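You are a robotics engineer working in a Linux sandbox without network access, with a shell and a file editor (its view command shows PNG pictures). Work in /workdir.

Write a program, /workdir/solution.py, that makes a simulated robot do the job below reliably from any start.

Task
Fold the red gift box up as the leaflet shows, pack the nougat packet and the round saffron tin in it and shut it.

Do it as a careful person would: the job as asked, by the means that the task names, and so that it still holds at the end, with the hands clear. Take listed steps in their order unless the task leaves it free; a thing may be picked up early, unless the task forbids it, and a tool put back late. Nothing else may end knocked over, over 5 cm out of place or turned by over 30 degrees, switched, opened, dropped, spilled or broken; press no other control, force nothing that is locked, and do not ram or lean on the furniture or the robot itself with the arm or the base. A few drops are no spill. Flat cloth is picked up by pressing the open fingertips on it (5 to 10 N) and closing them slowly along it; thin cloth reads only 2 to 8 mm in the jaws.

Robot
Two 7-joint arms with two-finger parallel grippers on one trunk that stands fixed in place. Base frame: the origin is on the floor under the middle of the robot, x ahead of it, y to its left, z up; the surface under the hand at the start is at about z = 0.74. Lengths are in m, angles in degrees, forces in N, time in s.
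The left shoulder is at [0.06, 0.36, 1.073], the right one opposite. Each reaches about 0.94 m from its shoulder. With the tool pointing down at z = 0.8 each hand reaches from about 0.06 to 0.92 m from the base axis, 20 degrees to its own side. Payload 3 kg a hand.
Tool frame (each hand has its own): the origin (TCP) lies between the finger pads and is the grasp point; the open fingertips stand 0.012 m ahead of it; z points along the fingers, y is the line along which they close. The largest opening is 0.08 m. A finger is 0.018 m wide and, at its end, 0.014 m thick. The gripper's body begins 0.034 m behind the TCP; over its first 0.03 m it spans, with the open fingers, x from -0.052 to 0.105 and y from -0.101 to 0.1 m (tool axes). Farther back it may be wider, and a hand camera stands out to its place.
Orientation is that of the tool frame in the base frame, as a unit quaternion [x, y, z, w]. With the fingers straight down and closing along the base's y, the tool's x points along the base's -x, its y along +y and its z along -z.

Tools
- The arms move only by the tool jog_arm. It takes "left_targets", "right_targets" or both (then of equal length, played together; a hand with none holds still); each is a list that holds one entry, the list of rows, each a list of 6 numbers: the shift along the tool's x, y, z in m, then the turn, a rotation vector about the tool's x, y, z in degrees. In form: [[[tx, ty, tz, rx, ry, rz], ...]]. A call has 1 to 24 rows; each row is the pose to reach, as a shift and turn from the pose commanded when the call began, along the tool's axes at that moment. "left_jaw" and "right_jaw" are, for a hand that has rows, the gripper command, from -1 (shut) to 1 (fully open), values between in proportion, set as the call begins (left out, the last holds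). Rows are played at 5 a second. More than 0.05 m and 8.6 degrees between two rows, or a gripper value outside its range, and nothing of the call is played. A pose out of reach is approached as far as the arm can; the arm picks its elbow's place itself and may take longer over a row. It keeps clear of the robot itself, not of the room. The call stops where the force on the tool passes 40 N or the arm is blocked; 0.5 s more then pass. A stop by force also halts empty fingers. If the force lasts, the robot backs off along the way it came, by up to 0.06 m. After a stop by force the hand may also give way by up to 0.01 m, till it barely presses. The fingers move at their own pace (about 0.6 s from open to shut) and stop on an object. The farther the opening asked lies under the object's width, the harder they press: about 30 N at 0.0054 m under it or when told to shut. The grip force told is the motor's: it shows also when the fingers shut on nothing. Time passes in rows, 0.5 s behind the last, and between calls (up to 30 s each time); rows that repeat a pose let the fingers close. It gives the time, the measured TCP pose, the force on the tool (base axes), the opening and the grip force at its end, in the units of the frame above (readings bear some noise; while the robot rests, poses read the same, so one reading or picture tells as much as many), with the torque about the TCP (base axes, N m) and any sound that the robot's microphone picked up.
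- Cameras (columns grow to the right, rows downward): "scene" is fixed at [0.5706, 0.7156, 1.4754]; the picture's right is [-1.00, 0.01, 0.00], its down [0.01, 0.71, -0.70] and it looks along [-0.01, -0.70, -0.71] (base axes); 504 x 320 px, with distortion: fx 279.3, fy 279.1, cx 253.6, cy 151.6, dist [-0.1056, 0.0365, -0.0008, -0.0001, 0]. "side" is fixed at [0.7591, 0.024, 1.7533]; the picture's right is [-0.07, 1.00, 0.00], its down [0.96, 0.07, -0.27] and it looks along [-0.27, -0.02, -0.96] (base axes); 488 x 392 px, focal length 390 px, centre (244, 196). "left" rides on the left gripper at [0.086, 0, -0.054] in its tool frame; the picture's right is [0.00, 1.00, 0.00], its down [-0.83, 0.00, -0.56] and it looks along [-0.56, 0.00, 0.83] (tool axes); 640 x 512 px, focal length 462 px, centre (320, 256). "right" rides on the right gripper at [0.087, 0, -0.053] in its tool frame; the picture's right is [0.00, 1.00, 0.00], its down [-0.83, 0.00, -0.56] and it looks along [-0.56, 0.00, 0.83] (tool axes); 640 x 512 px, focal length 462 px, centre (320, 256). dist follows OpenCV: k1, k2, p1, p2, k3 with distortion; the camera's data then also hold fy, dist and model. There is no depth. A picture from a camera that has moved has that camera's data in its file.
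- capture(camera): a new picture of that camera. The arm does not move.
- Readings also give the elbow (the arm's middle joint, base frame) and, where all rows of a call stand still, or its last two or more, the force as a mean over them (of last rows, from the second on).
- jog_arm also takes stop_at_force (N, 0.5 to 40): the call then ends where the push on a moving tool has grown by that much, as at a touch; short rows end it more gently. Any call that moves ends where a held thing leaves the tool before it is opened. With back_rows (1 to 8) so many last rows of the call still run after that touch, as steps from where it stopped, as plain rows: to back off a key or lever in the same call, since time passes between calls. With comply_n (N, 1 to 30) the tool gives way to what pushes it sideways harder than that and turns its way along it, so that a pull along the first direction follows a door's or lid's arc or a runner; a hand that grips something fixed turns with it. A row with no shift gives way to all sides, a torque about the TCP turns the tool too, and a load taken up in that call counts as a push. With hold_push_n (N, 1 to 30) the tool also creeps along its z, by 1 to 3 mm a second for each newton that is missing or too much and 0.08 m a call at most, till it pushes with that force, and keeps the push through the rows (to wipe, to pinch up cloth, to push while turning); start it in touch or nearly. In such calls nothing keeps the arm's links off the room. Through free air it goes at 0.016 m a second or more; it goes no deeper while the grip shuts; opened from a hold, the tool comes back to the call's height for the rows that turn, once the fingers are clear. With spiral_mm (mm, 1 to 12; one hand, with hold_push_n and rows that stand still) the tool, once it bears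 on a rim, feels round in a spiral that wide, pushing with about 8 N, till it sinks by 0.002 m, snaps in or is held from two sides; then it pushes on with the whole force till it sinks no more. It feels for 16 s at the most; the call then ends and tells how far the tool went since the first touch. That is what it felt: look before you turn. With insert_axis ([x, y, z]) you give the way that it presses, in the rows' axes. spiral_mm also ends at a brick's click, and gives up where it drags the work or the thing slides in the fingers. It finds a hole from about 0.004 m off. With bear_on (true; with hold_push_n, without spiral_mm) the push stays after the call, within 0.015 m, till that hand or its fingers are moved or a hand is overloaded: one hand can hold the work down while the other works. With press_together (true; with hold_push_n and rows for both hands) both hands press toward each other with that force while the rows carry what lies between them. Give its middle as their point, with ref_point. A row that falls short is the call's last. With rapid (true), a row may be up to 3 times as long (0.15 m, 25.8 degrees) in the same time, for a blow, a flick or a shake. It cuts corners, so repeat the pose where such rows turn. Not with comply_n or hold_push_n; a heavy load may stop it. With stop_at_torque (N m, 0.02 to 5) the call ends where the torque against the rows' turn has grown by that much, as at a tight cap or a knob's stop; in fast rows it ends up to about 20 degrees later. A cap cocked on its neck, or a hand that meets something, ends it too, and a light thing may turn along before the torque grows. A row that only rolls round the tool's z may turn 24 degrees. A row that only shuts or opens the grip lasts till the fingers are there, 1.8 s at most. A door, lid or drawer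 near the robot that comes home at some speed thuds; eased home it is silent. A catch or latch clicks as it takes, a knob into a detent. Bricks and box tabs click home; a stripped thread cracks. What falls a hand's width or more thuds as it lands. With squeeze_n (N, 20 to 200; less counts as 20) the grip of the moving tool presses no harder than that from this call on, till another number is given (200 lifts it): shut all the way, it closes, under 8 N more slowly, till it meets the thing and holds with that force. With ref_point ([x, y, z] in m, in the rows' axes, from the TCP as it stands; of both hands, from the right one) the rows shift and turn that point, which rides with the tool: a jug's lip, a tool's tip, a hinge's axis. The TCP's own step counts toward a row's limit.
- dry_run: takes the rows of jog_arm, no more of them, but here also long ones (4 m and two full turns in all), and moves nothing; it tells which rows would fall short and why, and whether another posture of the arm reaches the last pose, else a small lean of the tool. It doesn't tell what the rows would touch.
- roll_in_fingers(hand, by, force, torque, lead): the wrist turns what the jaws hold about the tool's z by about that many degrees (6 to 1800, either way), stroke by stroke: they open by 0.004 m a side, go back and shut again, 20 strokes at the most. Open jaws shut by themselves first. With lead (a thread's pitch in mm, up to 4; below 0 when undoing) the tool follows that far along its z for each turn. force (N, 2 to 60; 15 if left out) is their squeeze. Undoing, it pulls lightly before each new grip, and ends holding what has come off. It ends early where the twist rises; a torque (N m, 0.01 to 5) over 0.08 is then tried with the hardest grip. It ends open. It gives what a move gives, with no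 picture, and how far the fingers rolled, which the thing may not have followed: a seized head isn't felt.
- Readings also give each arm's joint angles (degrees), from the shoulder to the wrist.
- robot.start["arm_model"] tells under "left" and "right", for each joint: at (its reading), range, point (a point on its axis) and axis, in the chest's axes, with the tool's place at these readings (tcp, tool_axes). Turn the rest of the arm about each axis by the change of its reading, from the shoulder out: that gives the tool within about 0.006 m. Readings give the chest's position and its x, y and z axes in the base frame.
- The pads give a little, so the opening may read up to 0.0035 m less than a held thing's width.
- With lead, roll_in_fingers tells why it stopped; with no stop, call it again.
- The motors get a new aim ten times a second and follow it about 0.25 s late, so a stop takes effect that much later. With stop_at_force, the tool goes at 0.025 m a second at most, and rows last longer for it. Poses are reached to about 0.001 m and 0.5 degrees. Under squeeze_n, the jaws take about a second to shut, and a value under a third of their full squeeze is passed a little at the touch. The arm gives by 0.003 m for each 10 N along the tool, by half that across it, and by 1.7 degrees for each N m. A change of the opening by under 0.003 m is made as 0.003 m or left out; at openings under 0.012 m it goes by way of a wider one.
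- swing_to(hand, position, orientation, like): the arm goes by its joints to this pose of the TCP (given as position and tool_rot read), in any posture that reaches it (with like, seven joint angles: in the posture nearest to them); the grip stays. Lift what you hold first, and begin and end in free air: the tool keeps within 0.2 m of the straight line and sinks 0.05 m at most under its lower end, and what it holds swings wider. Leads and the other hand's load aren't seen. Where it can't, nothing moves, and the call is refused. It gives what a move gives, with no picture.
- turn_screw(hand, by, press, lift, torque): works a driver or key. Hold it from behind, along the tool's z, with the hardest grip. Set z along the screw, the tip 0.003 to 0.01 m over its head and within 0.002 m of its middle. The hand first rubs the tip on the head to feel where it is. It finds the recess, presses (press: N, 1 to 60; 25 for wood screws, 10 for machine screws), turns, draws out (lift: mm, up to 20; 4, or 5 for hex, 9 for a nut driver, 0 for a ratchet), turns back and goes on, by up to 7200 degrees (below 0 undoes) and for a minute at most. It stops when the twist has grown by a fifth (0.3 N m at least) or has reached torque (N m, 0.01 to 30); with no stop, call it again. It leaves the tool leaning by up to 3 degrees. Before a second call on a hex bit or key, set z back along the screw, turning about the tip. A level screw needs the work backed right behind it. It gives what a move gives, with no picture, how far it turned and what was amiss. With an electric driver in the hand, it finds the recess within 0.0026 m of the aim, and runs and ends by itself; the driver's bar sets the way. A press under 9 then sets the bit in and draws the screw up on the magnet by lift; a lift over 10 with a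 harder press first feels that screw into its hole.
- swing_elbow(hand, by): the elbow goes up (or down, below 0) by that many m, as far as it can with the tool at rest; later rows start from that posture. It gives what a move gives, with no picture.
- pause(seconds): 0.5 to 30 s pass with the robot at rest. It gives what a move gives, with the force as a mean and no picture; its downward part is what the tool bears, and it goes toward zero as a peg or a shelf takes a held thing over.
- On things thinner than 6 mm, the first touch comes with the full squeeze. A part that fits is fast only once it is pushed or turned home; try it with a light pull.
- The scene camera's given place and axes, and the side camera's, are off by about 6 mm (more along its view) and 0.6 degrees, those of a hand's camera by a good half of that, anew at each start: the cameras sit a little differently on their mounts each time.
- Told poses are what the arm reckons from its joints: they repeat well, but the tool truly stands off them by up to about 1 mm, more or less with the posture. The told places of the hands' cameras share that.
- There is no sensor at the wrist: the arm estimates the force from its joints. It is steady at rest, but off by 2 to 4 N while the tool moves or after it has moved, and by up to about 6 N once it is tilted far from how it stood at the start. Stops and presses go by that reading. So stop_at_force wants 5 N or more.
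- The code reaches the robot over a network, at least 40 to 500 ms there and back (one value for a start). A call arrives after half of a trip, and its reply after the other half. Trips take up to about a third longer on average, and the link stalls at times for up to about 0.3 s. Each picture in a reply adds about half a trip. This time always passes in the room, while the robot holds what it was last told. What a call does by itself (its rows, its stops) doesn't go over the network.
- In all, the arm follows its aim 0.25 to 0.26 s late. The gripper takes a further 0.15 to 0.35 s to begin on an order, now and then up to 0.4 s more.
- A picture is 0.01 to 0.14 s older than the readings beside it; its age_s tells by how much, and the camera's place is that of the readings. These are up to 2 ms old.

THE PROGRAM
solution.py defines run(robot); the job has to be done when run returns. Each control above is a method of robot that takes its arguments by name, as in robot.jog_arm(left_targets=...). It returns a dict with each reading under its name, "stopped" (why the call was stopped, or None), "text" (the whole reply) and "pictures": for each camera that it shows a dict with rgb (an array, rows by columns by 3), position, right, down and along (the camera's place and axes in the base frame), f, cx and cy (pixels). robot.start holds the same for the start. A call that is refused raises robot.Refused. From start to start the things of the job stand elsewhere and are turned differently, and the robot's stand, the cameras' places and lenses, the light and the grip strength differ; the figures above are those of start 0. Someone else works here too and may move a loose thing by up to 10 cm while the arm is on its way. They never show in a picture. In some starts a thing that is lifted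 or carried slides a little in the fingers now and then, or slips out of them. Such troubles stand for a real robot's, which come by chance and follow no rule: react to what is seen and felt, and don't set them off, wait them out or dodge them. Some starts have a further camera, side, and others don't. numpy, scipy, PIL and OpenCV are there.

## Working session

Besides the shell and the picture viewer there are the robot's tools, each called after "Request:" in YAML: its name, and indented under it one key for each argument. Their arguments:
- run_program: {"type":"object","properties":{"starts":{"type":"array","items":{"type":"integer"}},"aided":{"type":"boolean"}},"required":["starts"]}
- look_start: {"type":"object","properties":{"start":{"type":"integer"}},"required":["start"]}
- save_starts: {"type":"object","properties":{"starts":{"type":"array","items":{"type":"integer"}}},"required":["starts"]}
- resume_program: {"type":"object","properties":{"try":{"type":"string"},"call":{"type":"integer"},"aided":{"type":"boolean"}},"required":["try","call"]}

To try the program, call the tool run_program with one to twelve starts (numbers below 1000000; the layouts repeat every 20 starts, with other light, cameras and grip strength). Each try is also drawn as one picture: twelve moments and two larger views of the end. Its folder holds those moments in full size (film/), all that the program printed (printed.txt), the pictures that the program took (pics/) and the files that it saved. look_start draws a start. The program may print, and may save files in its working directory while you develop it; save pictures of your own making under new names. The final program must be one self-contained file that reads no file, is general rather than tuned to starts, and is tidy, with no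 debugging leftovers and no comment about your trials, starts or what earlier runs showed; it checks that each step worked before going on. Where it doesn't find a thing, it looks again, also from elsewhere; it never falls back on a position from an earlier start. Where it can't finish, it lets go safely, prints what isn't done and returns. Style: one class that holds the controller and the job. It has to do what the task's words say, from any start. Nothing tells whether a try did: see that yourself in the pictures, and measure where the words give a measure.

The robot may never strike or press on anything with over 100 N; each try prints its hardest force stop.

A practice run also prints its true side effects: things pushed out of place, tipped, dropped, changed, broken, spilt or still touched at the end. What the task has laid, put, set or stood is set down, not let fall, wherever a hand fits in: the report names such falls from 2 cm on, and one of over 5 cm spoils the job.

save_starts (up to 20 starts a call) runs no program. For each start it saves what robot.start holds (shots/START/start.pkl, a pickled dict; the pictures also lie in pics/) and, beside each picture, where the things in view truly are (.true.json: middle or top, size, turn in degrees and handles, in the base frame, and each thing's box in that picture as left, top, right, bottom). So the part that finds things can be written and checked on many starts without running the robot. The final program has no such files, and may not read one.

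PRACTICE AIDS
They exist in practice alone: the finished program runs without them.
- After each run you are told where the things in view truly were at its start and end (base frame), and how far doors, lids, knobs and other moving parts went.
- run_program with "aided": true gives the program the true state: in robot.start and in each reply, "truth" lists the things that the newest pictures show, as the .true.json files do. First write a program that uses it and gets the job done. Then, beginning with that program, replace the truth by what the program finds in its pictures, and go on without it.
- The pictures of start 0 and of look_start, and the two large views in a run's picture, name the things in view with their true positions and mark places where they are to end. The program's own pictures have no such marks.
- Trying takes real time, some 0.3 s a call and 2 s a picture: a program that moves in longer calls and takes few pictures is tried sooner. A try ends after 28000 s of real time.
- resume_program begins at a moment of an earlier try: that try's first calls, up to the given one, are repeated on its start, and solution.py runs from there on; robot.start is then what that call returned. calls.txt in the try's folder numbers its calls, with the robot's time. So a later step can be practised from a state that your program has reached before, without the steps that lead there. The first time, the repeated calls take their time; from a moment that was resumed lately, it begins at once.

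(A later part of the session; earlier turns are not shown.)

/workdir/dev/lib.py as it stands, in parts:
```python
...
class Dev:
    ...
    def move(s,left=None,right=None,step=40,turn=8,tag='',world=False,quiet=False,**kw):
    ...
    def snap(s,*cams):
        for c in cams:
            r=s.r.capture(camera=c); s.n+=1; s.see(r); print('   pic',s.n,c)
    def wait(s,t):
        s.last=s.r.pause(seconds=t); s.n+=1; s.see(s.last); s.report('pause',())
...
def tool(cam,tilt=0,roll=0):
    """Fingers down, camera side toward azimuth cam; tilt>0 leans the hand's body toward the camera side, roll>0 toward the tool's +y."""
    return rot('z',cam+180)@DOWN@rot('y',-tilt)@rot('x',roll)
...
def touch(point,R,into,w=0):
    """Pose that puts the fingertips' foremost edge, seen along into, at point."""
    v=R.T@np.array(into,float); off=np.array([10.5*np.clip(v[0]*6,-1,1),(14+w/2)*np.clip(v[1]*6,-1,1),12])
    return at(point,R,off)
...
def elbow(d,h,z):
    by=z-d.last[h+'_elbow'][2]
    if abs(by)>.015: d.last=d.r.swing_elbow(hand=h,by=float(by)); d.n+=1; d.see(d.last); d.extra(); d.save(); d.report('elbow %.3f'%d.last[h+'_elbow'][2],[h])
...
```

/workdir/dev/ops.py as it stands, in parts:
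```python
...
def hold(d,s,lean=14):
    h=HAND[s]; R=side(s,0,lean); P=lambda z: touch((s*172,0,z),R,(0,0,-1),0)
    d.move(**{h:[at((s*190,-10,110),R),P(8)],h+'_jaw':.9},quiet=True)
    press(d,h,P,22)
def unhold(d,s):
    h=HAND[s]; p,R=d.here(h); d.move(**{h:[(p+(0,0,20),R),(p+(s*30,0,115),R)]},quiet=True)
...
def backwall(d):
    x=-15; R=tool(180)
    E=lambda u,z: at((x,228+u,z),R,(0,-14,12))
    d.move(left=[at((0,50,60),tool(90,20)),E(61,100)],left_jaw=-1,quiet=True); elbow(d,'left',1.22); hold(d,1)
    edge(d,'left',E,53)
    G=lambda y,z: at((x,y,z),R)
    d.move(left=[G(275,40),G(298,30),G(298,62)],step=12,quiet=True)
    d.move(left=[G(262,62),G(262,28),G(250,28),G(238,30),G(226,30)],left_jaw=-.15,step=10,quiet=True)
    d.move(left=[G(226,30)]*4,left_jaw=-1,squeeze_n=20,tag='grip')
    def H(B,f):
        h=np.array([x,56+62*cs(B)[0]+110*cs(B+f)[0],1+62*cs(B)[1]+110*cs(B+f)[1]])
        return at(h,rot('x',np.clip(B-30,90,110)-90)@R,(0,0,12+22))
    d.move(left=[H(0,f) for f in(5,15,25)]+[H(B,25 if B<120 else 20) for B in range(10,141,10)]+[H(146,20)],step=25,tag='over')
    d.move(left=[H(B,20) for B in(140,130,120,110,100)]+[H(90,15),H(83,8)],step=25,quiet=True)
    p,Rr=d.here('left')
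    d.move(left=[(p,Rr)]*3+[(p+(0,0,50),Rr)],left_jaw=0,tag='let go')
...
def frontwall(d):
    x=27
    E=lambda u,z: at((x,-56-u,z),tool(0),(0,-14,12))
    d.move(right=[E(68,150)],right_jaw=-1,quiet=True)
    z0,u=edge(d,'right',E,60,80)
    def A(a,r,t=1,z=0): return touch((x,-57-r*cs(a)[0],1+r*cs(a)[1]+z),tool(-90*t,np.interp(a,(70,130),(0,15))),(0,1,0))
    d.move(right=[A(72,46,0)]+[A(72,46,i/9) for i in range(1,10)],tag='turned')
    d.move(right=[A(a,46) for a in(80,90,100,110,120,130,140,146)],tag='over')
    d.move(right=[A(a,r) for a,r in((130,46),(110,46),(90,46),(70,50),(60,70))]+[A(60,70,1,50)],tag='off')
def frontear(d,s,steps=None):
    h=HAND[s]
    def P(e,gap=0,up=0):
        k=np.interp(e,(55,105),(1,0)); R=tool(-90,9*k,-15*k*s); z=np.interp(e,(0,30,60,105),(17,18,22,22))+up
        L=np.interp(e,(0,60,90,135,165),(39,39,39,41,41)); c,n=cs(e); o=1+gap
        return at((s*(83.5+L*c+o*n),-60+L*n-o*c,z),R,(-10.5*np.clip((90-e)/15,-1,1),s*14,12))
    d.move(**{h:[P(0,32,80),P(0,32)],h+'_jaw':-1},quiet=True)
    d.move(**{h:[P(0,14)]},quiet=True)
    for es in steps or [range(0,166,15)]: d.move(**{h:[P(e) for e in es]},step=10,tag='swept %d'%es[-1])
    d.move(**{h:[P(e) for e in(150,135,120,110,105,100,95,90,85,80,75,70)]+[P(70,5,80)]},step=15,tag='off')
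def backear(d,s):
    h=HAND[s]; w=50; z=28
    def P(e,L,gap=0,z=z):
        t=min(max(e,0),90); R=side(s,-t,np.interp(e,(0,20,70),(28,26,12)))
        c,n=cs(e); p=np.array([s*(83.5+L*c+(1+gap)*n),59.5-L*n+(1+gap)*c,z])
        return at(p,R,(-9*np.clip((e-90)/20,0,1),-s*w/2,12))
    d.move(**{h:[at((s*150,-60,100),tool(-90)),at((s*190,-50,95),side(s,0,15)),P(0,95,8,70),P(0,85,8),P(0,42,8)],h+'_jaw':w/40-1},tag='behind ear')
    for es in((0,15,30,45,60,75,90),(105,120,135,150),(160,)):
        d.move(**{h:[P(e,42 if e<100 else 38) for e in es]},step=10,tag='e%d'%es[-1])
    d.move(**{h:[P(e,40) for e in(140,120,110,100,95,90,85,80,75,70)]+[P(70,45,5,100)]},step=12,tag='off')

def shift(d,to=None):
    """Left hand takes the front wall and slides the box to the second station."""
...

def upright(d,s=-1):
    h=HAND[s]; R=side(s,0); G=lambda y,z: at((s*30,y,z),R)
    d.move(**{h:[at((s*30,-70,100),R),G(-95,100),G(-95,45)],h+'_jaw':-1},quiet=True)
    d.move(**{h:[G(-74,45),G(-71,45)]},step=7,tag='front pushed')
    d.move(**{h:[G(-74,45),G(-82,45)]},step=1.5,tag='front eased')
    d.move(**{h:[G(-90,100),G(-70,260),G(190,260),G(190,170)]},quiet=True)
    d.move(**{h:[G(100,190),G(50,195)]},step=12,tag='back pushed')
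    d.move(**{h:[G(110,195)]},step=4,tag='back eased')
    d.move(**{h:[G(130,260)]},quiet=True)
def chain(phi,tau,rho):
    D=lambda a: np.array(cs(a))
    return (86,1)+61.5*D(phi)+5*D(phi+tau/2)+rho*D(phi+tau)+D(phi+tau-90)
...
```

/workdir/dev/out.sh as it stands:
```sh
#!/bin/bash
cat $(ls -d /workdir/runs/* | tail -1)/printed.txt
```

```bash
cd /workdir; grep -B1 -E "(F|B)=1[4-8][0-9]" runs/*/printed.txt | cut -c1-190 | head -60
```

```text
runs/012_start13/printed.txt-#20 46s to 140 | r p[-25.4 -72.9  44.2] e[-0.4  0.   1.7] a0.2 F[ 0.9 -3.5  2.8] w79.8
runs/012_start13/printed.txt:      box [1. 2. 1.] yaw-1 tilt0 F=141 LFe=-2 RFe=-2 
--
runs/012_start13/printed.txt-#22 52s to 160 | r p[-25.3 -65.1  36.1] e[-0.3  0.1  7.2] a1.4 F[ -2.6 -11.   15.5] w78.6
runs/012_start13/printed.txt:      box [1. 2. 1.] yaw-1 tilt0 F=151 LFe=-10 RFe=-10 
--
runs/023_start13/printed.txt-#16 68s B140 | l p[   1.7 -107.1  118.1] e[1.7 1.7 1.1] a1.0 F[ 5.3  5.5 -1.2] w2.0
runs/023_start13/printed.txt:      box [ 0. -2.  4.] yaw+1 tilt2 B=143 lid=13 tuck=-44 LFe=2 RBe=-3 Ro=-8 Rt=2 Ri=4 
runs/023_start13/printed.txt-#17 70s B150 | l p[   2.6 -120.    90. ] e[2.6 3.3 1.7] a1.1 F[6.2 6.9 2.4] w2.0
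runs/023_start13/printed.txt:      box [ 0. -2.  4.] yaw+1 tilt2 B=146 lid=22 tuck=-51 LFe=2 RBe=-9 Ro=-8 Rt=3 Ri=4 
--
runs/024_start13/printed.txt-#16 69s B140 | l p[   2.3 -105.9  112.8] e[2.3 1.3 0.5] a0.2 F[ 4.1  3.3 -0.2] w2.0
runs/024_start13/printed.txt:      box [-1. -2.  4.] yaw+1 tilt2 B=143 lid=13 tuck=-45 LFe=2 RBe=-3 Ro=-7 Rt=2 Ri=3 
runs/024_start13/printed.txt-#17 71s B150 | l p[   2.8 -118.4   84. ] e[2.8 2.9 0.3] a0.3 F[6.2 6.9 0.6] w2.0
runs/024_start13/printed.txt:      box [-1. -2.  4.] yaw+1 tilt2 B=146 lid=24 tuck=-53 LFe=2 RBe=-9 Ro=-7 Rt=2 Ri=3 
--
runs/026_start13/printed.txt-#22 64s over | l p[ -15 -113   94] e[ 0.1  0.4 -0. ] F[4 2 2] w2.0 q130 -40 -98 151 -81 62 62
runs/026_start13/printed.txt:      box [ 2. -2.  2.] yaw+0 tilt0 B=143 lid=24 tuck=-55 RBe=-4 Ro=-2 Rt=1 Ri=1 
--
runs/028_start13/printed.txt-#26 92s over | l p[ -14 -112   95] e[1.2 2.  0.7] F[7 6 0] w2.0
runs/028_start13/printed.txt:      box [0. 0. 5.] yaw+1 tilt3 F=1 B=144 lid=22 tuck=-55 LFe=3 RBe=-5 Ro=-10 Rt=3 Ri=4 
--
runs/033_start13/printed.txt-#13 64s over | r p[ 27 -33  38] e[-0.1 -0.5  2. ] F[ 1 -5  2] w0.0
runs/033_start13/printed.txt:      box [1. 2. 1.] yaw+0 tilt0 F=142 LFe=-6 RFe=-6 
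--
runs/033_start13/printed.txt-#34 120s over | l p[ -15 -112   95] e[0.5 1.8 0.5] F[3 6 0] w2.0
runs/033_start13/printed.txt:      box [ 2. -1.  3.] yaw+1 tilt2 F=67 B=144 lid=22 tuck=-54 RBe=-4 Ro=-6 Rt=2 Ri=3 
--
runs/034_start13/printed.txt-   pic 1 side
runs/034_start13/printed.txt:      box [1. 2. 1.] yaw+0 tilt0 F=143 LFe=-9 RFe=-9 
runs/034_start13/printed.txt-#2 66s a149 | r p[ 27 -32  36] e[-0.  -0.9  2.4] F[ 1 -7  4] w0.0
runs/034_start13/printed.txt:      box [1. 2. 1.] yaw+0 tilt0 F=144 LFe=-12 RFe=-12 
runs/034_start13/printed.txt-#3 68s a152 | r p[ 27 -31  35] e[ 0.  -1.6  3.8] F[  1 -11   7] w0.0
runs/034_start13/printed.txt:      box [1. 2. 1.] yaw+0 tilt0 F=145 LFe=-15 RFe=-15 
runs/034_start13/printed.txt-#4 69s a155 | r p[ 27 -31  34] e[-0.1 -2.   5.2] F[  1 -15  10] w0.0
runs/034_start13/printed.txt:      box [1. 2. 1.] yaw+0 tilt0 F=146 LFe=-18 RFe=-18 
runs/034_start13/printed.txt-#5 70s a158 | r p[ 27 -30  34] e[ 0.  -2.3  6.8] F[  1 -18  13] w0.0
runs/034_start13/printed.txt:      box [1. 2. 1.] yaw+0 tilt0 F=148 LFe=-22 RFe=-22 
```

```bash
cd /workdir; python - <<'E'
s=open('dev/ops.py').read()
s=s.replace("P(0,95,8,70),P(0,85,8),P(0,42,8)]","P(0,95,26,70),P(0,85,26),P(0,42,26),P(0,42,10)]")
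a=s.index('def upright'); b=s.index('def chain')
s=s[:a]+'''def upright(d,s=-1):
    h=HAND[s]; R=tool(-90); G=lambda y,z,k=1: at((s*40,y,z),R,(-10.5*k,0,12))
    W=lambda a: G(-57-38*cs(a)[0]/cs(a)[1]-14*max(cs(a)[0],0),38)
    d.move(**{h:[at((s*150,-70,110),R),G(-105,100),G(-105,38)],h+'_jaw':-1},quiet=True)
    d.move(**{h:[G(-57-60*cs(a)[0],38) for a in(55,65,75,83,88)]},step=7,tag='front pushed')
    d.move(**{h:[G(-72,38)]},step=1.5,tag='front eased')
    d.move(**{h:[G(-90,100),G(-70,260),G(185,260,-1),G(185,180,-1)]},quiet=True)
    d.move(**{h:[G(130,185,-1),G(100,195,-1),G(30,195,-1)]},step=12,tag='back pushed')
    for y in(50,70,90): d.move(**{h:[G(y,195,-1)]},step=3,tag='back eased')
    d.move(**{h:[G(100,260,-1)]},tag='up')
'''+s[b:]
open('dev/ops.py','w').write(s)
E
cat > solution.py <<'E'
import sys; sys.path.insert(0,'/workdir')
from dev.ops import *
def run(robot):
    d=Dev(robot); d.showq=True; backear(d,1); d.snap('scene'); 
    unhold(d,-1); hold(d,1); elbow(d,'left',1.21); upright(d); d.snap('scene','side')
E
sed -n '79,83p' runs/046_start13/calls.txt
```

```text
79 203.8 s jog_arm
80 209.6 s jog_arm
81 214.3 s jog_arm
82 219.4 s jog_arm
83 223.1 s jog_arm
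```

Request:
resume_program:
  try: "046_start13"
  call: 81
  aided: true

```text
start 13: the program ran to its end; ended at 274 s after 22 calls; force stops 0; side effects: gift box right inner is still touched; picture: runs/047_start13/film.png
truly, at the start (base frame, m): red gift box middle [0.472, 0.203, 0.741], turned -7.0 degrees; nougat packet middle [0.494, -0.176, 0.759], turned 118.0 degrees; red gift box inside top [0.473, 0.207, 0.742], turned -7.0 degrees; round saffron tin middle [0.576, -0.125, 0.758], turned 130.0 degrees; gift board middle [0.532, -0.152, 0.744], turned 122.0 degrees; red gift box back wall middle [0.483, 0.29, 0.741], turned to -0.0 degrees (shut 90.0, open 0.0); red gift box lid middle [0.494, 0.375, 0.741], turned to 0.0 degrees (shut 90.0, open 0.0); red gift box right back ear middle [0.59, 0.274, 0.741], turned to 0.0 degrees (shut 90.0, open 0.0); red gift box left back ear middle [0.376, 0.302, 0.741], turned to 0.0 degrees (shut 90.0, open 0.0); red gift box right lid wing middle [0.595, 0.363, 0.741], turned to 0.0 degrees (shut 90.0, open 0.0); red gift box right outer wall middle [0.588, 0.188, 0.741], turned to -0.0 degrees (shut 90.0, open 0.0); red gift box left lid wing middle [0.395, 0.389, 0.741], turned to 0.0 degrees (shut 90.0, open 0.0); red gift box right front ear middle [0.568, 0.105, 0.741], turned to -0.0 degrees (shut 90.0, open 0.0); red gift box left outer wall middle [0.356, 0.218, 0.741], turned to -0.0 degrees (shut 90.0, open 0.0); red gift box right wall top middle [0.621, 0.184, 0.741], turned to 0.0 degrees (shut 90.0, open 0.0); red gift box tuck flap middle [0.505, 0.457, 0.741], turned to -0.0 degrees (shut 90.0, open 0.0)
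truly, at the end (base frame, m): red gift box middle [0.556, 0.274, 0.741], turned -84.0 degrees; nougat packet middle [0.494, -0.176, 0.759], turned 118.0 degrees; red gift box inside top [0.56, 0.274, 0.742], turned -84.0 degrees; round saffron tin middle [0.576, -0.125, 0.758], turned 130.0 degrees; red gift box right wall top middle [0.57, 0.124, 0.741], turned to -0.4 degrees (shut 90.0, open 0.0); red gift box right inner wall middle [0.573, 0.092, 0.741], turned to 0.5 degrees (shut 90.0, open 0.0); red gift box right outer wall middle [0.567, 0.157, 0.741], turned to -0.0 degrees (shut 90.0, open 0.0); red gift box tuck flap middle [0.657, 0.284, 0.935], turned to -0.5 degrees (shut 90.0, open 0.0); red gift box right front ear middle [0.523, 0.183, 0.776], turned to 80.7 degrees (shut 90.0, open 0.0); red gift box right back ear middle [0.606, 0.191, 0.777], turned to 81.6 degrees (shut 90.0, open 0.0); red gift box right lid wing middle [0.65, 0.182, 0.855], turned to 2.3 degrees (shut 90.0, open 0.0); red gift box lid middle [0.641, 0.282, 0.854], turned to 7.0 degrees (shut 90.0, open 0.0); red gift box left lid wing middle [0.632, 0.382, 0.855], turned to 0.0 degrees (shut 90.0, open 0.0); red gift box front wall middle [0.491, 0.268, 0.77], turned to 72.9 degrees (shut 90.0, open 0.0); red gift box back wall middle [0.621, 0.28, 0.771], turned to 72.0 degrees (shut 90.0, open 0.0); red gift box left back ear middle [0.589, 0.365, 0.776], turned to 79.6 degrees (shut 90.0, open 0.0)
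truly, parts that move: red gift box back wall turns from 90 (shut) to 0 (open) degrees: -0 at the start, -0 to 91.8 on the way, 72 at the end; red gift box lid turns from 90 (shut) to 0 (open) degrees: 0 at the start, 0 to 8.7 on the way, 7 at the end; red gift box right back ear turns from 90 (shut) to 0 (open) degrees: 0 at the start, -1.2 to 149.2 on the way, 81.6 at the end; red gift box left back ear turns from 90 (shut) to 0 (open) degrees: 0 at the start, -1.4 to 149.7 on the way, 79.6 at the end; red gift box right lid wing turns from 90 (shut) to 0 (open) degrees: 0 at the start, 0 to 2.3 on the way, 2.3 at the end; red gift box right outer wall turns from 90 (shut) to 0 (open) degrees: -0 at the start, -0.6 to 0.1 on the way, -0 at the end; red gift box left lid wing turns from 90 (shut) to 0 (open) degrees: 0 at the start, 0 to 0 on the way, 0 at the end; red gift box right front ear turns from 90 (shut) to 0 (open) degrees: -0 at the start, -0.4 to 156.3 on the way, 80.7 at the end
state restored
#1 220s behind ear | r p[131  45  39] e[ 0.3 -0.6  0.7] F[ 1  1 -1] w49.6 q7 64 40 87 -21 27 -53
      box [0. 0. 1.] yaw+0 tilt0 B=70 LFe=81 RFe=81 LBe=80 RBe=6 Rw=2 
#2 223s e90 | r p[59 15 40] e[-0.3 -0.3 -0.1] F[2 0 0] w49.6 q54 59 -7 73 -4 40 49
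      box [0. 0. 1.] yaw+0 tilt0 F=58 B=84 LFe=81 RFe=81 LBe=80 RBe=90 Rw=2 
#3 225s e150 | r p[26 28 38] e[-0.1 -0.3 -0.3] F[ 1 -1 -1] w49.6 q54 68 -6 56 -4 48 50
      box [0. 0. 1.] yaw+0 tilt0 F=58 B=70 lid=6 LFe=81 RFe=81 LBe=80 RBe=143 Rw=2 
#4 227s e160 | r p[23 35 38] e[-0.2  0.7 -0.2] F[ 2 -1  0] w49.6 q54 71 -6 51 -4 50 49
      box [0. 0. 1.] yaw+0 tilt0 F=58 B=61 lid=6 LFe=81 RFe=81 LBe=80 RBe=149 Rw=2 
#5 232s off | r p[ 82   9 112] e[-0.   0.2  0.2] F[ 1  0 -2] w49.6 q48 46 -0 86 -8 37 28
      box [0. 0. 1.] yaw+0 tilt0 B=61 lid=6 LFe=81 RFe=81 LBe=80 RBe=82 Rw=2 
   pic 6 scene
#10 244s hold M[-160.  -30.  110.] | r p[164   1  15] e[-0.5  0.7 12.5] F[ 6 -6 22] w75.7 q20 53 23 96 -13 27 -50
      box [0. 0. 1.] yaw+0 tilt0 LFe=81 RFe=81 LBe=80 RBe=82 Rw=2 
#11 246s elbow 1.204 | l p[-194    0  124] e[0.4 0.1 0.5] F[ 1  1 -3] w75.7 q83 -63 -101 132 -62 57 -62
#13 253s front pushed | l p[-40 -69  50] e[0.5 0.2 0. ] F[1 0 0] w0.0 q118 -38 -121 144 -68 35 59
      box [-1.  0.  1.] yaw+0 tilt0 F=87 B=61 LFe=81 RFe=81 LBe=80 RBe=82 Rw=2 
#14 256s front eased | l p[-39 -82  51] e[0.5 0.5 0.6] F[ 1  1 -2] w0.0 q116 -37 -121 146 -69 34 60
      box [-1.  0.  1.] yaw+0 tilt0 F=75 B=61 LFe=81 RFe=81 LBe=80 RBe=82 Rw=2 
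#16 264s back pushed | l p[-40  40 207] e[ 0.4 -0.1 -0.1] F[1 0 1] w0.0 q109 -34 -101 126 -42 55 39
      box [-1.  1.  1.] yaw+1 tilt0 F=73 B=92 lid=9 RFe=81 LBe=80 RBe=82 Rw=2 
#17 266s back eased | l p[-40  60 208] e[ 0.4 -0.3  0.5] F[-1  0 -1] w0.0 q114 -36 -104 122 -43 56 38
      box [-1.  1.  1.] yaw+1 tilt0 F=73 B=86 lid=8 RFe=81 LBe=80 RBe=82 Rw=2 
#18 269s back eased | l p[-40  81 207] e[ 0.3  0.6 -0.2] F[1 0 0] w0.0 q118 -38 -108 118 -43 58 38
      box [-1.  1.  1.] yaw+1 tilt0 F=73 B=81 lid=8 RFe=81 LBe=80 RBe=82 Rw=2 
#19 271s back eased | l p[-39 101 207] e[0.8 0.5 0.1] F[ 1  0 -1] w0.0 q121 -40 -110 113 -44 60 37
      box [-1.  1.  1.] yaw+1 tilt0 F=73 B=76 lid=7 RFe=81 LBe=80 RBe=82 Rw=2 
#20 272s up | l p[-39 111 272] e[0.8 0.1 0.3] F[ 0  2 -1] w0.0 q119 -37 -105 109 -39 67 34
      box [-1.  1.  1.] yaw+1 tilt0 F=73 B=72 lid=7 RFe=81 LBe=80 RBe=82 Rw=2 
   pic 21 scene
   pic 22 side
```

```bash
cd /workdir; cat runs/034_start13/printed.txt | cut -c1-150 | tail -32; grep -n "def run" -A14 runs/034_start13/solution.py | cut -c1-220
```

```text
state restored
   pic 1 side
      box [1. 2. 1.] yaw+0 tilt0 F=143 LFe=-9 RFe=-9 
#2 66s a149 | r p[ 27 -32  36] e[-0.  -0.9  2.4] F[ 1 -7  4] w0.0
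      box [1. 2. 1.] yaw+0 tilt0 F=144 LFe=-12 RFe=-12 
#3 68s a152 | r p[ 27 -31  35] e[ 0.  -1.6  3.8] F[  1 -11   7] w0.0
      box [1. 2. 1.] yaw+0 tilt0 F=145 LFe=-15 RFe=-15 
#4 69s a155 | r p[ 27 -31  34] e[-0.1 -2.   5.2] F[  1 -15  10] w0.0
      box [1. 2. 1.] yaw+0 tilt0 F=146 LFe=-18 RFe=-18 
#5 70s a158 | r p[ 27 -30  34] e[ 0.  -2.3  6.8] F[  1 -18  13] w0.0
      box [1. 2. 1.] yaw+0 tilt0 F=148 LFe=-22 RFe=-22 
#6 73s off | r p[  27 -103  123] e[-0.3 -0.7 -0.4] F[ 0 -1 -2] w0.0
      box [1. 2. 1.] yaw+0 tilt0 F=85 LFe=-6 RFe=-6 
#7 84s pause
3:def run(robot):
4-    d=Dev(robot); d.snap('side'); d.state(); x=27
5-    def A(a,r,t=1,z=0): return touch((x,-57-r*cs(a)[0],1+r*cs(a)[1]+z),tool(-90*t,np.interp(a,(70,130),(0,15))),(0,1,0))
6-    for a in(149,152,155,158,161,164,167,170):
7-        d.move(right=[A(a,46)],tag='a%d'%a)
8-        if np.linalg.norm(force(d,'right'))>22: break
9-    d.move(right=[A(a,r) for a,r in((150,46),(130,46),(110,46),(100,46),(90,46),(85,46),(80,46),(75,46),(70,50),(60,70))]+[A(60,70,1,50)],tag='off')
10-    d.wait(10)
```

```bash
cd /workdir; grep -A12 "B150" runs/023_start13/printed.txt | cut -c1-110 | grep -v "^#" | head -8; sed -n '24,28p' runs/033_start13/calls.txt; head -30 runs/033_start13/printed.txt | cut -c1-120 | tail -14
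cat > solution.py <<'E'
import sys; sys.path.insert(0,'/workdir')
from dev.ops import *
def run(robot):
    d=Dev(robot); x=27
    def A(a,r,t=1,z=0): return touch((x,-57-r*cs(a)[0],1+r*cs(a)[1]+z),tool(-90*t,np.interp(a,(70,130),(0,15))),(0,1,0))
    def off(): d.move(right=[A(a,r) for a,r in((130,46),(110,46),(100,46),(90,46),(85,46),(80,46),(75,46),(70,50),(60,55))],tag='off')
    def on(m): d.move(right=[A(a,46) for a in(70,80,90,100,110,120,130,140,m)],tag='over')
    off(); d.wait(10)
    on(146); off()
    on(146); d.wait(6); off()
    on(146); d.wait(25); off(); d.wait(10)
    on(146); d.move(right=[A(a,46) for a in(149,152)],tag='hard'); off()
    on(146); d.move(right=[A(a,46) for a in(149,152,155,158)],tag='hard'); off()
E
```

```text
      box [ 0. -2.  4.] yaw+1 tilt2 B=146 lid=22 tuck=-51 LFe=2 RBe=-9 Ro=-8 Rt=3 Ri=4 
    left [13.5, -0.7, 6.3, 164.1, -99.0, 17.5, 50.9]
    right [17.3, 53.7, 28.2, 97.4, -5.7, 28.9, -75.1]
   pic 18 scene
   pic 19 side
      B=83 lid=7 LBe=-2 RBe=-2 Lo=1 Ro=-9 Rt=4 Ri=5 
      B=82 lid=7 RFe=1 LBe=-2 RBe=-2 
   pic 22 scene
24 57.2 s jog_arm
25 62.0 s jog_arm
26 64.5 s jog_arm
27 66.8 s jog_arm
28 70.6 s jog_arm
#18 79s hold | r p[165   1  15] e[-0.1  0.9  6.8] F[-1 -4 13] w59.7
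      box [2. 3. 1.] yaw+0 tilt0 F=72 
edge z0 0.6 f0 4.4  56:1.0 55:2.0 54:2.4 53:3.5
#26 92s first | l p[-17 278  55] e[-1.7  3.   2. ] F[-4  8  3] w0.0
      box [ 3. -1.  1.] yaw+1 tilt0 F=72 tuck=48 
#27 95s off | l p[-15 304  14] e[-0.2  0.  -0.5] F[ 2 -1 -1] w0.0
      box [ 3. -0.  1.] yaw+1 tilt0 F=72 tuck=20 
#28 98s pause
#29 101s lifted | l p[-15 243  59] e[-0.3 -0.6  0.6] F[ 1  4 -1] w0.0
      box [ 3. -1.  1.] yaw+1 tilt0 F=72 lid=1 tuck=86 
#32 112s grip | l p[-16 226  42] e[-0.6  0.   0.2] F[3 1 0] w2.0
      box [ 3. -1.  1.] yaw+1 tilt0 F=72 B=1 lid=5 tuck=84 
#34 120s over | l p[ -15 -112   95] e[0.5 1.8 0.5] F[3 6 0] w2.0
      box [ 2. -1.  3.] yaw+1 tilt2 F=67 B=144 lid=22 tuck=-54 RBe=-4 Ro=-6 Rt=2 Ri=3 
```

Request:
resume_program:
  try: "033_start13"
  call: 26
  aided: true

```text
start 13: the program ran to its end; ended at 153 s after 17 calls; force stops 0; side effects: gift box is still touched; picture: runs/048_start13/film.png
truly, at the start (base frame, m): red gift box middle [0.472, 0.203, 0.741], turned -7.0 degrees; nougat packet middle [0.494, -0.176, 0.759], turned 118.0 degrees; red gift box inside top [0.473, 0.207, 0.742], turned -7.0 degrees; round saffron tin middle [0.576, -0.125, 0.758], turned 130.0 degrees; gift board middle [0.532, -0.152, 0.744], turned 122.0 degrees; red gift box back wall middle [0.483, 0.29, 0.741], turned to -0.0 degrees (shut 90.0, open 0.0); red gift box lid middle [0.494, 0.375, 0.741], turned to 0.0 degrees (shut 90.0, open 0.0); red gift box right back ear middle [0.59, 0.274, 0.741], turned to 0.0 degrees (shut 90.0, open 0.0); red gift box left back ear middle [0.376, 0.302, 0.741], turned to 0.0 degrees (shut 90.0, open 0.0); red gift box right lid wing middle [0.595, 0.363, 0.741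], turned to 0.0 degrees (shut 90.0, open 0.0); red gift box right outer wall middle [0.588, 0.188, 0.741], turned to -0.0 degrees (shut 90.0, open 0.0); red gift box left lid wing middle [0.395, 0.389, 0.741], turned to 0.0 degrees (shut 90.0, open 0.0); red gift box right front ear middle [0.568, 0.105, 0.741], turned to -0.0 degrees (shut 90.0, open 0.0); red gift box left outer wall middle [0.356, 0.218, 0.741], turned to -0.0 degrees (shut 90.0, open 0.0); red gift box right wall top middle [0.621, 0.184, 0.741], turned to 0.0 degrees (shut 90.0, open 0.0); red gift box tuck flap middle [0.505, 0.457, 0.741], turned to -0.0 degrees (shut 90.0, open 0.0)
truly, at the end (base frame, m): red gift box middle [0.462, 0.24, 0.741], turned -35.0 degrees; nougat packet middle [0.494, -0.176, 0.759], turned 118.0 degrees; red gift box inside top [0.465, 0.243, 0.742], turned -35.0 degrees; round saffron tin middle [0.576, -0.125, 0.758], turned 130.0 degrees; red gift box front wall middle [0.429, 0.192, 0.772], turned to 85.3 degrees (shut 90.0, open 0.0); red gift box back wall middle [0.512, 0.311, 0.741], turned to 0.0 degrees (shut 90.0, open 0.0); red gift box right front ear middle [0.516, 0.129, 0.77], turned to -3.9 degrees (shut 90.0, open 0.0); red gift box left back ear middle [0.423, 0.372, 0.741], turned to 0.0 degrees (shut 90.0, open 0.0); red gift box left outer wall middle [0.367, 0.308, 0.741], turned to 0.0 degrees (shut 90.0, open 0.0); red gift box right back ear middle [0.6, 0.248, 0.741], turned to 0.0 degrees (shut 90.0, open 0.0); red gift box right outer wall middle [0.558, 0.173, 0.741], turned to 0.0 degrees (shut 90.0, open 0.0); red gift box left front ear middle [0.339, 0.253, 0.77], turned to -3.9 degrees (shut 90.0, open 0.0); red gift box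 lid middle [0.562, 0.382, 0.741], turned to -0.0 degrees (shut 90.0, open 0.0); red gift box left wall top middle [0.339, 0.327, 0.741], turned to 0.0 degrees (shut 90.0, open 0.0); red gift box right wall top middle [0.585, 0.154, 0.741], turned to 0.0 degrees (shut 90.0, open 0.0); red gift box left lid wing middle [0.48, 0.441, 0.741], turned to 0.0 degrees (shut 90.0, open 0.0)
truly, parts that move: red gift box back wall turns from 90 (shut) to 0 (open) degrees: -0 at the start, -0 to -0 on the way, 0 at the end; red gift box lid turns from 90 (shut) to 0 (open) degrees: 0 at the start, 0 to 0 on the way, -0 at the end; red gift box right back ear turns from 90 (shut) to 0 (open) degrees: 0 at the start, 0 to 0 on the way, 0 at the end; red gift box left back ear turns from 90 (shut) to 0 (open) degrees: 0 at the start, 0 to 0 on the way, 0 at the end; red gift box right lid wing turns from 90 (shut) to 0 (open) degrees: 0 at the start, 0 to 0 on the way, 0 at the end; red gift box right outer wall turns from 90 (shut) to 0 (open) degrees: -0 at the start, -0 to -0 on the way, 0 at the end; red gift box left lid wing turns from 90 (shut) to 0 (open) degrees: 0 at the start, 0 to 0 on the way, 0 at the end; red gift box right front ear turns from 90 (shut) to 0 (open) degrees: -0 at the start, -16.3 to -0 on the way, -3.9 at the end
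state restored
#1 67s off | r p[ 26 -97  63] e[-0.5 -1.7  2.7] F[ 1  0 -1] w0.0
      box [1. 2. 1.] yaw+0 tilt0 F=72 
#2 78s pause
#3 81s over | r p[ 27 -34  39] e[-0.1 -1.7  3.4] F[ 0 -4  2] w0.0
      box [2. 1. 1.] yaw+0 tilt0 F=140 LFe=-3 RFe=-3 
#4 84s off | r p[ 27 -96  63] e[-0.2 -1.2  2.8] F[ 0 -1 -1] w0.0
      box [2. 1. 1.] yaw+0 tilt0 F=76 LFe=-1 RFe=-1 
#5 86s over | r p[ 27 -34  39] e[-0.2 -1.8  3.8] F[ 2 -3  2] w0.0
      box [2. 1. 1.] yaw+0 tilt0 F=139 LFe=-3 RFe=-3 
#6 94s pause
      box [2. 1. 1.] yaw+0 tilt0 F=140 LFe=-4 RFe=-4 
#7 96s off | r p[ 27 -97  63] e[ 0.2 -2.1  2.1] F[ 1  0 -2] w0.0
      box [2. 1. 1.] yaw+0 tilt0 F=81 LFe=-1 RFe=-1 
#8 99s over | r p[ 26 -34  39] e[-0.6 -1.6  3.3] F[ 2 -5  2] w0.0
      box [2. 1. 1.] yaw+0 tilt0 F=140 LFe=-4 RFe=-4 
#9 125s pause
      box [2. 1. 1.] yaw+0 tilt0 F=140 LFe=-6 RFe=-6 
#10 128s off | r p[ 27 -97  64] e[ 0.2 -1.8  3. ] F[ 1  0 -1] w0.0
      box [2. 1. 1.] yaw+0 tilt0 F=83 LFe=-1 RFe=-1 
#11 139s pause
#12 142s over | r p[ 27 -34  39] e[-0.2 -1.8  3.6] F[ 2 -4  1] w0.0
      box [2. 1. 1.] yaw+0 tilt0 F=140 LFe=-4 RFe=-4 
#13 143s hard | r p[ 27 -32  37] e[ 0.3 -2.5  5.2] F[ 0 -8  5] w0.0
      box [2. 1. 1.] yaw+0 tilt0 F=144 LFe=-11 RFe=-11 
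#14 146s off | r p[ 27 -97  63] e[-0.  -1.7  2.1] F[ 2 -1 -1] w0.0
      box [2. 1. 1.] yaw+0 tilt0 F=84 
#15 148s over | r p[ 27 -34  39] e[ 0.2 -1.6  3.4] F[ 0 -3  2] w0.0
      box [2. 1. 1.] yaw+0 tilt0 F=140 LFe=-4 RFe=-4 
#16 150s hard | r p[ 27 -31  35] e[ 0.  -3.7  7.9] F[  2 -14  12] w0.0
      box [2. 1. 1.] yaw+0 tilt0 F=146 LFe=-16 RFe=-16 
#17 153s off | r p[ 27 -96  63] e[-0.2 -1.3  2.8] F[1 0 0] w0.0
      box [2. 1. 1.] yaw+0 tilt0 F=85 LFe=-4 RFe=-4
```

```bash
cd /workdir; python - <<'E'
s=open('dev/ops.py').read()
s=s.replace("""d.move(right=[A(a,46) for a in(80,90,100,110,120,130,140,146)],tag='over')""","""d.move(right=[A(a,46) for a in(80,90,100,110,120,130,140,147)],tag='over'); d.wait(9)""")
s=s.replace("""+[H(146,20)],step=25,tag='over')""","""+[H(146,20)],step=25,tag='over'); d.wait(9)""")
s=s.replace("""step=10,tag='swept %d'%es[-1])""","""step=10,tag='swept %d'%es[-1])
    d.wait(4)""")
s=s.replace("""step=10,tag='e%d'%es[-1])""","""step=10,tag='e%d'%es[-1])
    d.wait(5)""")
s=s.replace("for es in((0,15,30,45,60,75,90),(105,120,135,150),(160,)):","for es in((0,15,30,45,60,75,90,105,120,135,150,160),):")
s=s.replace("""    for y in(50,70,90): d.move(**{h:[G(y,195,-1)]},step=3,tag='back eased')
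""","""    d.move(**{h:[G(90,195,-1)]},step=5,tag='back eased')
""")
open('dev/ops.py','w').write(s)
E
cat > solution.py <<'E'
import sys; sys.path.insert(0,'/workdir')
from dev.ops import *
def run(robot):
    d=Dev(robot); frontwall(d); d.move(left=[at((0,45,110),tool(90,20))],quiet=True)
    d.move(right=[at((120,-120,130),tool(-45)),at((190,-10,110),tool(0,14))],quiet=True)
    backwall(d); elbow(d,'left',1.21)
    shift(d); d.snap('side'); b=d.truth['red gift box']; d.org[:2]=b['centre'][:2]
    elbow(d,'left',1.21); frontear(d,-1); elbow(d,'left',1.21); backear(d,-1); unhold(d,1); elbow(d,'left',1.21); hold(d,-1); elbow(d,'right',1.25); frontear(d,1); backear(d,1); d.snap('scene'); 
    unhold(d,-1); hold(d,1); elbow(d,'left',1.21); upright(d); d.snap('scene','side')
E
cat runs/033_start13/solution.py; cat runs/031_start13/solution.py
```

```text
import sys; sys.path.insert(0,'/workdir')
from dev.ops import *
def run(robot):
    d=Dev(robot); frontwall(d); backwall(d); d.snap('scene'); elbow(d,'left',1.21); shift(d); d.snap('scene','side')
import sys; sys.path.insert(0,'/workdir')
from dev.ops import *
def run(robot):
    d=Dev(robot); station(d); ready(d); d.snap('side'); holdbase(d); frontwall(d); backwall(d); d.snap('scene'); elbow(d,'left',1.21); shift(d); d.snap('scene','side')
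```

```bash
cd /workdir; cat > solution.py <<'E'
import sys; sys.path.insert(0,'/workdir')
from dev.ops import *
def run(robot):
    d=Dev(robot); frontwall(d); backwall(d); elbow(d,'left',1.21)
    shift(d); d.snap('side'); b=d.truth['red gift box']; d.org[:2]=b['centre'][:2]
    elbow(d,'left',1.21); frontear(d,-1); elbow(d,'left',1.21); backear(d,-1); unhold(d,1); elbow(d,'left',1.21); hold(d,-1); elbow(d,'right',1.25); frontear(d,1); backear(d,1); d.snap('scene'); 
    unhold(d,-1); hold(d,1); elbow(d,'left',1.21); upright(d); d.snap('scene','side')
E
```

```text
(no output)
```

Request:
resume_program:
  try: "031_start13"
  call: 13
  aided: true

```text
start 13: the program ran to its end; ended at 304 s after 89 calls; force stops 0; side effects: gift box right inner is still touched; picture: runs/049_start13/film.png
truly, at the start (base frame, m): red gift box middle [0.472, 0.203, 0.741], turned -7.0 degrees; nougat packet middle [0.494, -0.176, 0.759], turned 118.0 degrees; red gift box inside top [0.473, 0.207, 0.742], turned -7.0 degrees; round saffron tin middle [0.576, -0.125, 0.758], turned 130.0 degrees; gift board middle [0.532, -0.152, 0.744], turned 122.0 degrees; red gift box back wall middle [0.483, 0.29, 0.741], turned to -0.0 degrees (shut 90.0, open 0.0); red gift box lid middle [0.494, 0.375, 0.741], turned to 0.0 degrees (shut 90.0, open 0.0); red gift box right back ear middle [0.59, 0.274, 0.741], turned to 0.0 degrees (shut 90.0, open 0.0); red gift box left back ear middle [0.376, 0.302, 0.741], turned to 0.0 degrees (shut 90.0, open 0.0); red gift box right lid wing middle [0.595, 0.363, 0.741], turned to 0.0 degrees (shut 90.0, open 0.0); red gift box right outer wall middle [0.588, 0.188, 0.741], turned to -0.0 degrees (shut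 90.0, open 0.0); red gift box left lid wing middle [0.395, 0.389, 0.741], turned to 0.0 degrees (shut 90.0, open 0.0); red gift box right front ear middle [0.568, 0.105, 0.741], turned to -0.0 degrees (shut 90.0, open 0.0); red gift box left outer wall middle [0.356, 0.218, 0.741], turned to -0.0 degrees (shut 90.0, open 0.0); red gift box right wall top middle [0.621, 0.184, 0.741], turned to 0.0 degrees (shut 90.0, open 0.0); red gift box tuck flap middle [0.505, 0.457, 0.741], turned to -0.0 degrees (shut 90.0, open 0.0)
truly, at the end (base frame, m): red gift box middle [0.577, 0.274, 0.741], turned -84.0 degrees; nougat packet middle [0.494, -0.176, 0.759], turned 118.0 degrees; red gift box inside top [0.58, 0.274, 0.742], turned -84.0 degrees; round saffron tin middle [0.576, -0.125, 0.758], turned 130.0 degrees; red gift box right wall top middle [0.593, 0.124, 0.741], turned to -0.4 degrees (shut 90.0, open 0.0); red gift box right inner wall middle [0.597, 0.092, 0.741], turned to 0.5 degrees (shut 90.0, open 0.0); red gift box right outer wall middle [0.59, 0.158, 0.741], turned to -0.0 degrees (shut 90.0, open 0.0); red gift box right back ear middle [0.642, 0.176, 0.773], turned to 30.4 degrees (shut 90.0, open 0.0); red gift box right front ear middle [0.504, 0.157, 0.745], turned to 1.0 degrees (shut 90.0, open 0.0); red gift box right lid wing middle [0.622, 0.18, 0.837], turned to 25.7 degrees (shut 90.0, open 0.0); red gift box tuck flap middle [0.597, 0.276, 0.911], turned to -59.6 degrees (shut 90.0, open 0.0); red gift box back wall middle [0.643, 0.281, 0.77], turned to 69.4 degrees (shut 90.0, open 0.0); red gift box front wall middle [0.491, 0.264, 0.745], turned to 6.9 degrees (shut 90.0, open 0.0); red gift box lid middle [0.62, 0.279, 0.842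], turned to 58.8 degrees (shut 90.0, open 0.0); red gift box left lid wing middle [0.595, 0.368, 0.832], turned to 53.5 degrees (shut 90.0, open 0.0); gift box leaflet middle [0.831, 0.162, 0.873], turned -77.0 degrees
truly, parts that move: red gift box back wall turns from 90 (shut) to 0 (open) degrees: -0 at the start, -0 to 145.5 on the way, 69.4 at the end; red gift box lid turns from 90 (shut) to 0 (open) degrees: 0 at the start, 0 to 113 on the way, 58.8 at the end; red gift box right back ear turns from 90 (shut) to 0 (open) degrees: 0 at the start, -10.3 to 30.4 on the way, 30.4 at the end; red gift box left back ear turns from 90 (shut) to 0 (open) degrees: 0 at the start, -1.2 to 25.2 on the way, 25.2 at the end; red gift box right lid wing turns from 90 (shut) to 0 (open) degrees: 0 at the start, -28.8 to 42.8 on the way, 25.7 at the end; red gift box right outer wall turns from 90 (shut) to 0 (open) degrees: -0 at the start, -5 to 0.5 on the way, -0 at the end; red gift box left lid wing turns from 90 (shut) to 0 (open) degrees: 0 at the start, 0 to 73.5 on the way, 53.5 at the end; red gift box right front ear turns from 90 (shut) to 0 (open) degrees: -0 at the start, -0 to 1.4 on the way, 1 at the end
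.3  0.3] F[1 2 0] w0.0
#57 200s behind ear | l p[-131   46   39] e[0.4 0.2 0.1] F[2 1 0] w50.2
      box [-1.  1.  1.] yaw+0 tilt0 B=74 RFe=1 LBe=2 Lo=1 Lw=2 Rw=1 
#58 205s e160 | l p[-23  34  38] e[0.  0.1 0. ] F[ 1  2 -1] w50.2
      box [-0. -1.  1.] yaw+1 tilt0 F=7 B=44 lid=50 RFe=1 LBe=25 RBe=1 Lw=74 
#59 210s pause
      box [-0. -1.  1.] yaw+1 tilt0 F=7 B=44 lid=50 RFe=1 LBe=25 RBe=1 Lw=72 
#60 215s off | l p[-82   8 112] e[ 0.3  0.1 -0. ] F[-1  1 -3] w50.2
      box [-0. -1.  1.] yaw+1 tilt0 B=54 lid=50 tuck=-61 RFe=1 LBe=25 RBe=1 Lw=53 
#64 224s hold M[-170.  320.  -30.] | l p[-165    1   16] e[-0.5  1.   7.7] F[ 1 -5 20] w76.3
      box [-0. -1.  1.] yaw+0 tilt0 LFe=1 RFe=1 LBe=25 RBe=1 Lw=53 Rw=-2 
#65 226s elbow 1.253 | r p[194 -21 118] e[ 1.2 -0.2  0. ] F[ 2  1 -1] w75.7
#68 237s swept 165 | r p[ 58 -38  34] e[ 0.2 -0.5  0.1] F[ 1  1 -1] w0.0
      box [-0. -1.  1.] yaw+0 tilt0 F=7 B=61 LFe=1 RFe=1 LBe=25 RBe=1 Lw=53 
#69 242s pause
#70 247s off | r p[119 -37 110] e[ 0.1 -0.3 -0. ] F[ 1  0 -1] w0.0
      box [-0. -1.  1.] yaw+0 tilt0 LFe=1 RFe=1 LBe=25 RBe=1 Lw=53 Rw=-2 
#71 252s behind ear | r p[132  45  39] e[ 0.4 -0.6  0.1] F[ 4  1 -1] w50.2
      box [-0. -1. 11.] yaw+0 tilt6 LFe=6 RFe=1 LBe=25 RBe=10 Lo=6 Ro=-4 Lw=53 Rw=43 
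#72 257s e160 | r p[24 34 38] e[ 0.5 -0.5  0.2] F[0 0 0] w49.9
      box [ 1. -3.  1.] yaw+0 tilt0 F=7 B=53 lid=53 LFe=1 LBe=25 RBe=30 Lw=54 Rw=32 
#73 263s pause
#74 268s off | r p[ 82   8 112] e[-0.1 -0.5  0.4] F[ 0  0 -3] w49.9
      box [ 1. -3.  1.] yaw+0 tilt0 lid=54 tuck=-61 LFe=1 LBe=25 RBe=30 Lw=54 Rw=26 
   pic 75 scene
#79 278s hold M[-420.   50.  150.] | r p[165   1  15] e[-0.1  0.7 11.1] F[ 6 -5 20] w76.0
      box [ 1. -0.  1.] yaw+1 tilt0 B=60 LFe=1 RFe=1 LBe=25 RBe=30 Lw=54 Rw=26 
#80 279s elbow 1.203 | l p[-194    1  123] e[ 0.4  0.5 -0.3] F[ 1 -1  0] w76.3
#82 286s front pushed | l p[-40 -69  50] e[0.1 0.3 0.1] F[0 0 0] w0.0
      box [ 1. -0.  1.] yaw+1 tilt0 F=7 B=60 LFe=1 RFe=1 LBe=25 RBe=30 Lw=54 Rw=26 
#83 289s front eased | l p[-40 -82  50] e[-0.4  0.6 -0.4] F[ 1  1 -1] w0.0
#85 297s back pushed | l p[-40  41 207] e[-0.5  0.5  0.3] F[ 1  1 -1] w0.0
      box [ 1. -0.  1.] yaw+1 tilt0 F=7 B=69 lid=59 tuck=-60 RFe=1 LBe=25 RBe=30 Lw=54 Rw=26 
#86 301s back eased | l p[-40 101 206] e[-0.2  0.1 -0.7] F[0 0 0] w0.0
      box [1. 1. 1.] yaw+1 tilt0 F=7 B=69 lid=59 tuck=-60 RFe=1 LBe=25 RBe=30 Lw=54 Rw=26 
#87 302s up | l p[-41 111 272] e[-0.7  0.1 -0.1] F[ 1  1 -2] w0.0
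   pic 88 scene
   pic 89 side
```

```bash
cd /workdir; dev/out.sh | cut -c1-130 | head -62
```

```text
state restored
edge z0 0.2 f0 -0.4  63:0.2 62:0.6 61:3.3
#8 48s first | r p[  27 -108   59] e[-0.1 -0.1  0.4] F[ 0  1 -1] w0.0
      box [1. 2. 1.] yaw+0 tilt0 F=7 
#9 51s off | r p[  27 -140   15] e[-0.   0.3 -0.2] F[ 1  0 -1] w0.0
#10 54s pause
#11 57s lifted | r p[ 27 -85  64] e[-0.1 -2.4 -0.9] F[ 2 -9  0] w0.0
      box [0. 3. 1.] yaw+0 tilt0 F=7 
#12 62s turned | r p[ 27 -81  57] e[-0.2  0.5 -0.1] F[ 0  0 -1] w0.0
#13 64s over | r p[ 27 -32  35] e[-0.2 -0.5  0.6] F[ 1 -1 -1] w0.0
#14 74s pause
#15 77s off | r p[  27 -103  124] e[ 0.1 -0.1  0.3] F[-1  1 -2] w0.0
#17 82s elbow 1.213 | l p[-15 303 112] e[-0.2 -0.5  0.1] F[1 1 0] w0.0
#20 91s hold M[-140.  200.   20.] | r p[165   1  15] e[ 0.5  1.3 13.1] F[  0 -10  23] w75.7
      box [1. 4. 1.] yaw+0 tilt0 F=7 
edge z0 0.6 f0 6.6  56:1.4 55:2.3 54:3.5
#27 103s first | l p[-18 279  56] e[-3.1  3.7  2.6] F[-6  9  7] w0.0
      box [2. 3. 1.] yaw+0 tilt0 F=7 tuck=50 
#28 105s off | l p[-15 305  15] e[-0.2 -0.4  0.1] F[0 1 0] w0.0
      box [2. 3. 1.] yaw+0 tilt0 F=7 tuck=22 
#29 108s pause
#30 112s lifted | l p[-15 244  60] e[-0.1  0.1  0.6] F[-1  3  0] w0.0
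      box [2. 3. 1.] yaw+0 tilt0 F=7 lid=3 tuck=88 
#33 122s grip | l p[-16 229  42] e[-0.8  3.   0.3] F[-2  5  0] w2.0
      box [2. 2. 1.] yaw+0 tilt0 F=7 lid=4 tuck=87 
#35 130s over | l p[ -14 -111   94] e[ 0.9  2.3 -0. ] F[4 5 1] w2.0
      box [2. 2. 2.] yaw+1 tilt0 F=7 B=143 lid=24 tuck=-55 RBe=-3 Ro=-1 Ri=1 Rw=-3 
#36 140s pause
      box [2. 2. 1.] yaw+1 tilt0 F=7 B=146 lid=21 tuck=-55 RBe=-10 Ro=-1 Ri=1 Rw=-3 
#38 146s let go | l p[-15  62 257] e[0.1 0.2 0.8] F[ 1  1 -2] w40.0
      box [2. 3. 1.] yaw+0 tilt0 F=7 B=81 lid=12 tuck=-5 RBe=-1 Rw=7 
#39 148s elbow 1.221 | l p[-15  62 257] e[ 0.1  0.4 -0. ] F[ 1  1 -1] w40.0
#42 156s grip | l p[-29 -57  52] e[0.6 0.  0.1] F[ 1 -1  1] w2.0
      box [2. 4. 1.] yaw+0 tilt0 F=7 lid=96 tuck=-108 LFe=1 RBe=-1 Lo=1 Rw=-11 
#44 162s shifted | l p[-30 -56  52] e[ 0.2  0.7 -0.3] F[0 0 0] w2.0 | r p[195   0 117] e[0.3 0.1 0.2] F[ 1  0 -2] w75.7
      box [ 2. 18.  1.] yaw+0 tilt0 F=7 B=114 lid=82 tuck=-106 LFe=1 RBe=-1 Lo=1 Rw=-11 
#48 170s hold M[ 330. -110. -130.] | r p[164   1  14] e[-0.4  0.6 11.4] F[ 5 -7 21] w75.1
      box [ 2. 21.  1.] yaw+0 tilt0 F=7 B=116 lid=79 tuck=-105 LFe=1 RBe=-1 Rw=-11 
#49 172s let go | l p[-30 -60 112] e[-0.4 -0.1 -0.1] F[ 0  1 -1] w40.0
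      box [ 2. 21.  1.] yaw+0 tilt0 F=7 B=107 lid=73 tuck=-60 LFe=1 RBe=-1 Rw=-8 
   pic 50 side
#53 184s swept 165 | l p[-59 -38  34] e[-0.5 -0.   0.3] F[-3  1  1] w0.0
      box [-1.  1.  2.] yaw+0 tilt0 F=7 lid=108 tuck=-89 LFe=1 RFe=1 Lw=2 Rw=1 
#54 189s pause
      box [-1.  1.  1.] yaw+0 tilt0 F=7 lid=108 tuck=-88 LFe=1 RFe=1 Lw=2 Rw=1 
#55 193s off | l p[-119  -36  110] e[-0.2  0.4  0.4] F[ 1  2 -1] w0.0
      box [-1.  1.  1.] yaw+0 tilt0 tuck=-61 LFe=1 RFe=1 Lo=1 Lw=2 Rw=1 
#56 194s elbow 1.203 | l p[-118  -37  110] e[-0.   0.3  0.3] F[1 2 0] w0.0
#57 200s behind ear | l p[-131   46   39] e[0.4 0.2 0.1] F[2 1 0] w50.2
      box [-1.  1.  1.] yaw+0 tilt0 B=74 RFe=1 LBe=2 Lo=1 Lw=2 Rw=1 
#58 205s e160 | l p[-23  34  38] e[0.  0.1 0. ] F[ 1  2 -1] w50.2
      box [-0. -1.  1.] yaw+1 tilt0 F=7 B=44 lid=50 RFe=1 LBe=25 RBe=1 Lw=74 
#59 210s pause
      box [-0. -1.  1.] yaw+1 tilt0 F=7 B=44 lid=50 RFe=1 LBe=25 RBe=1 Lw=72 
#60 215s off | l p[-82   8 112] e[ 0.3  0.1 -0. ] F[-1  1 -3] w50.2
      box [-0. -1.  1.] yaw+1 tilt0 B=54 lid=50 tuck=-61 RFe=1 LBe=25 RBe=1 Lw=53 
#64 224s hold M[-170.  320.  -30.] | l p[-165    1   16] e[-0.5  1.   7.7] F[ 1 -5 20] w76.3
      box [-0. -1.  1.] yaw+0 tilt0 LFe=1 RFe=1 LBe=25 RBe=1 Lw=53 Rw=-2 
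#65 226s elbow 1.253 | r p[194 -21 118] e[ 1.2 -0.2  0. ] F[ 2  1 -1] w75.7
#68 237s swept 165 | r p[ 58 -38  34] e[ 0.2 -0.5  0.1] F[ 1  1 -1] w0.0
      box [-0. -1.  1.] yaw+0 tilt0 F=7 B=61 LFe=1 RFe=1 LBe=25 RBe=1 Lw=53 
#69 242s pause
```

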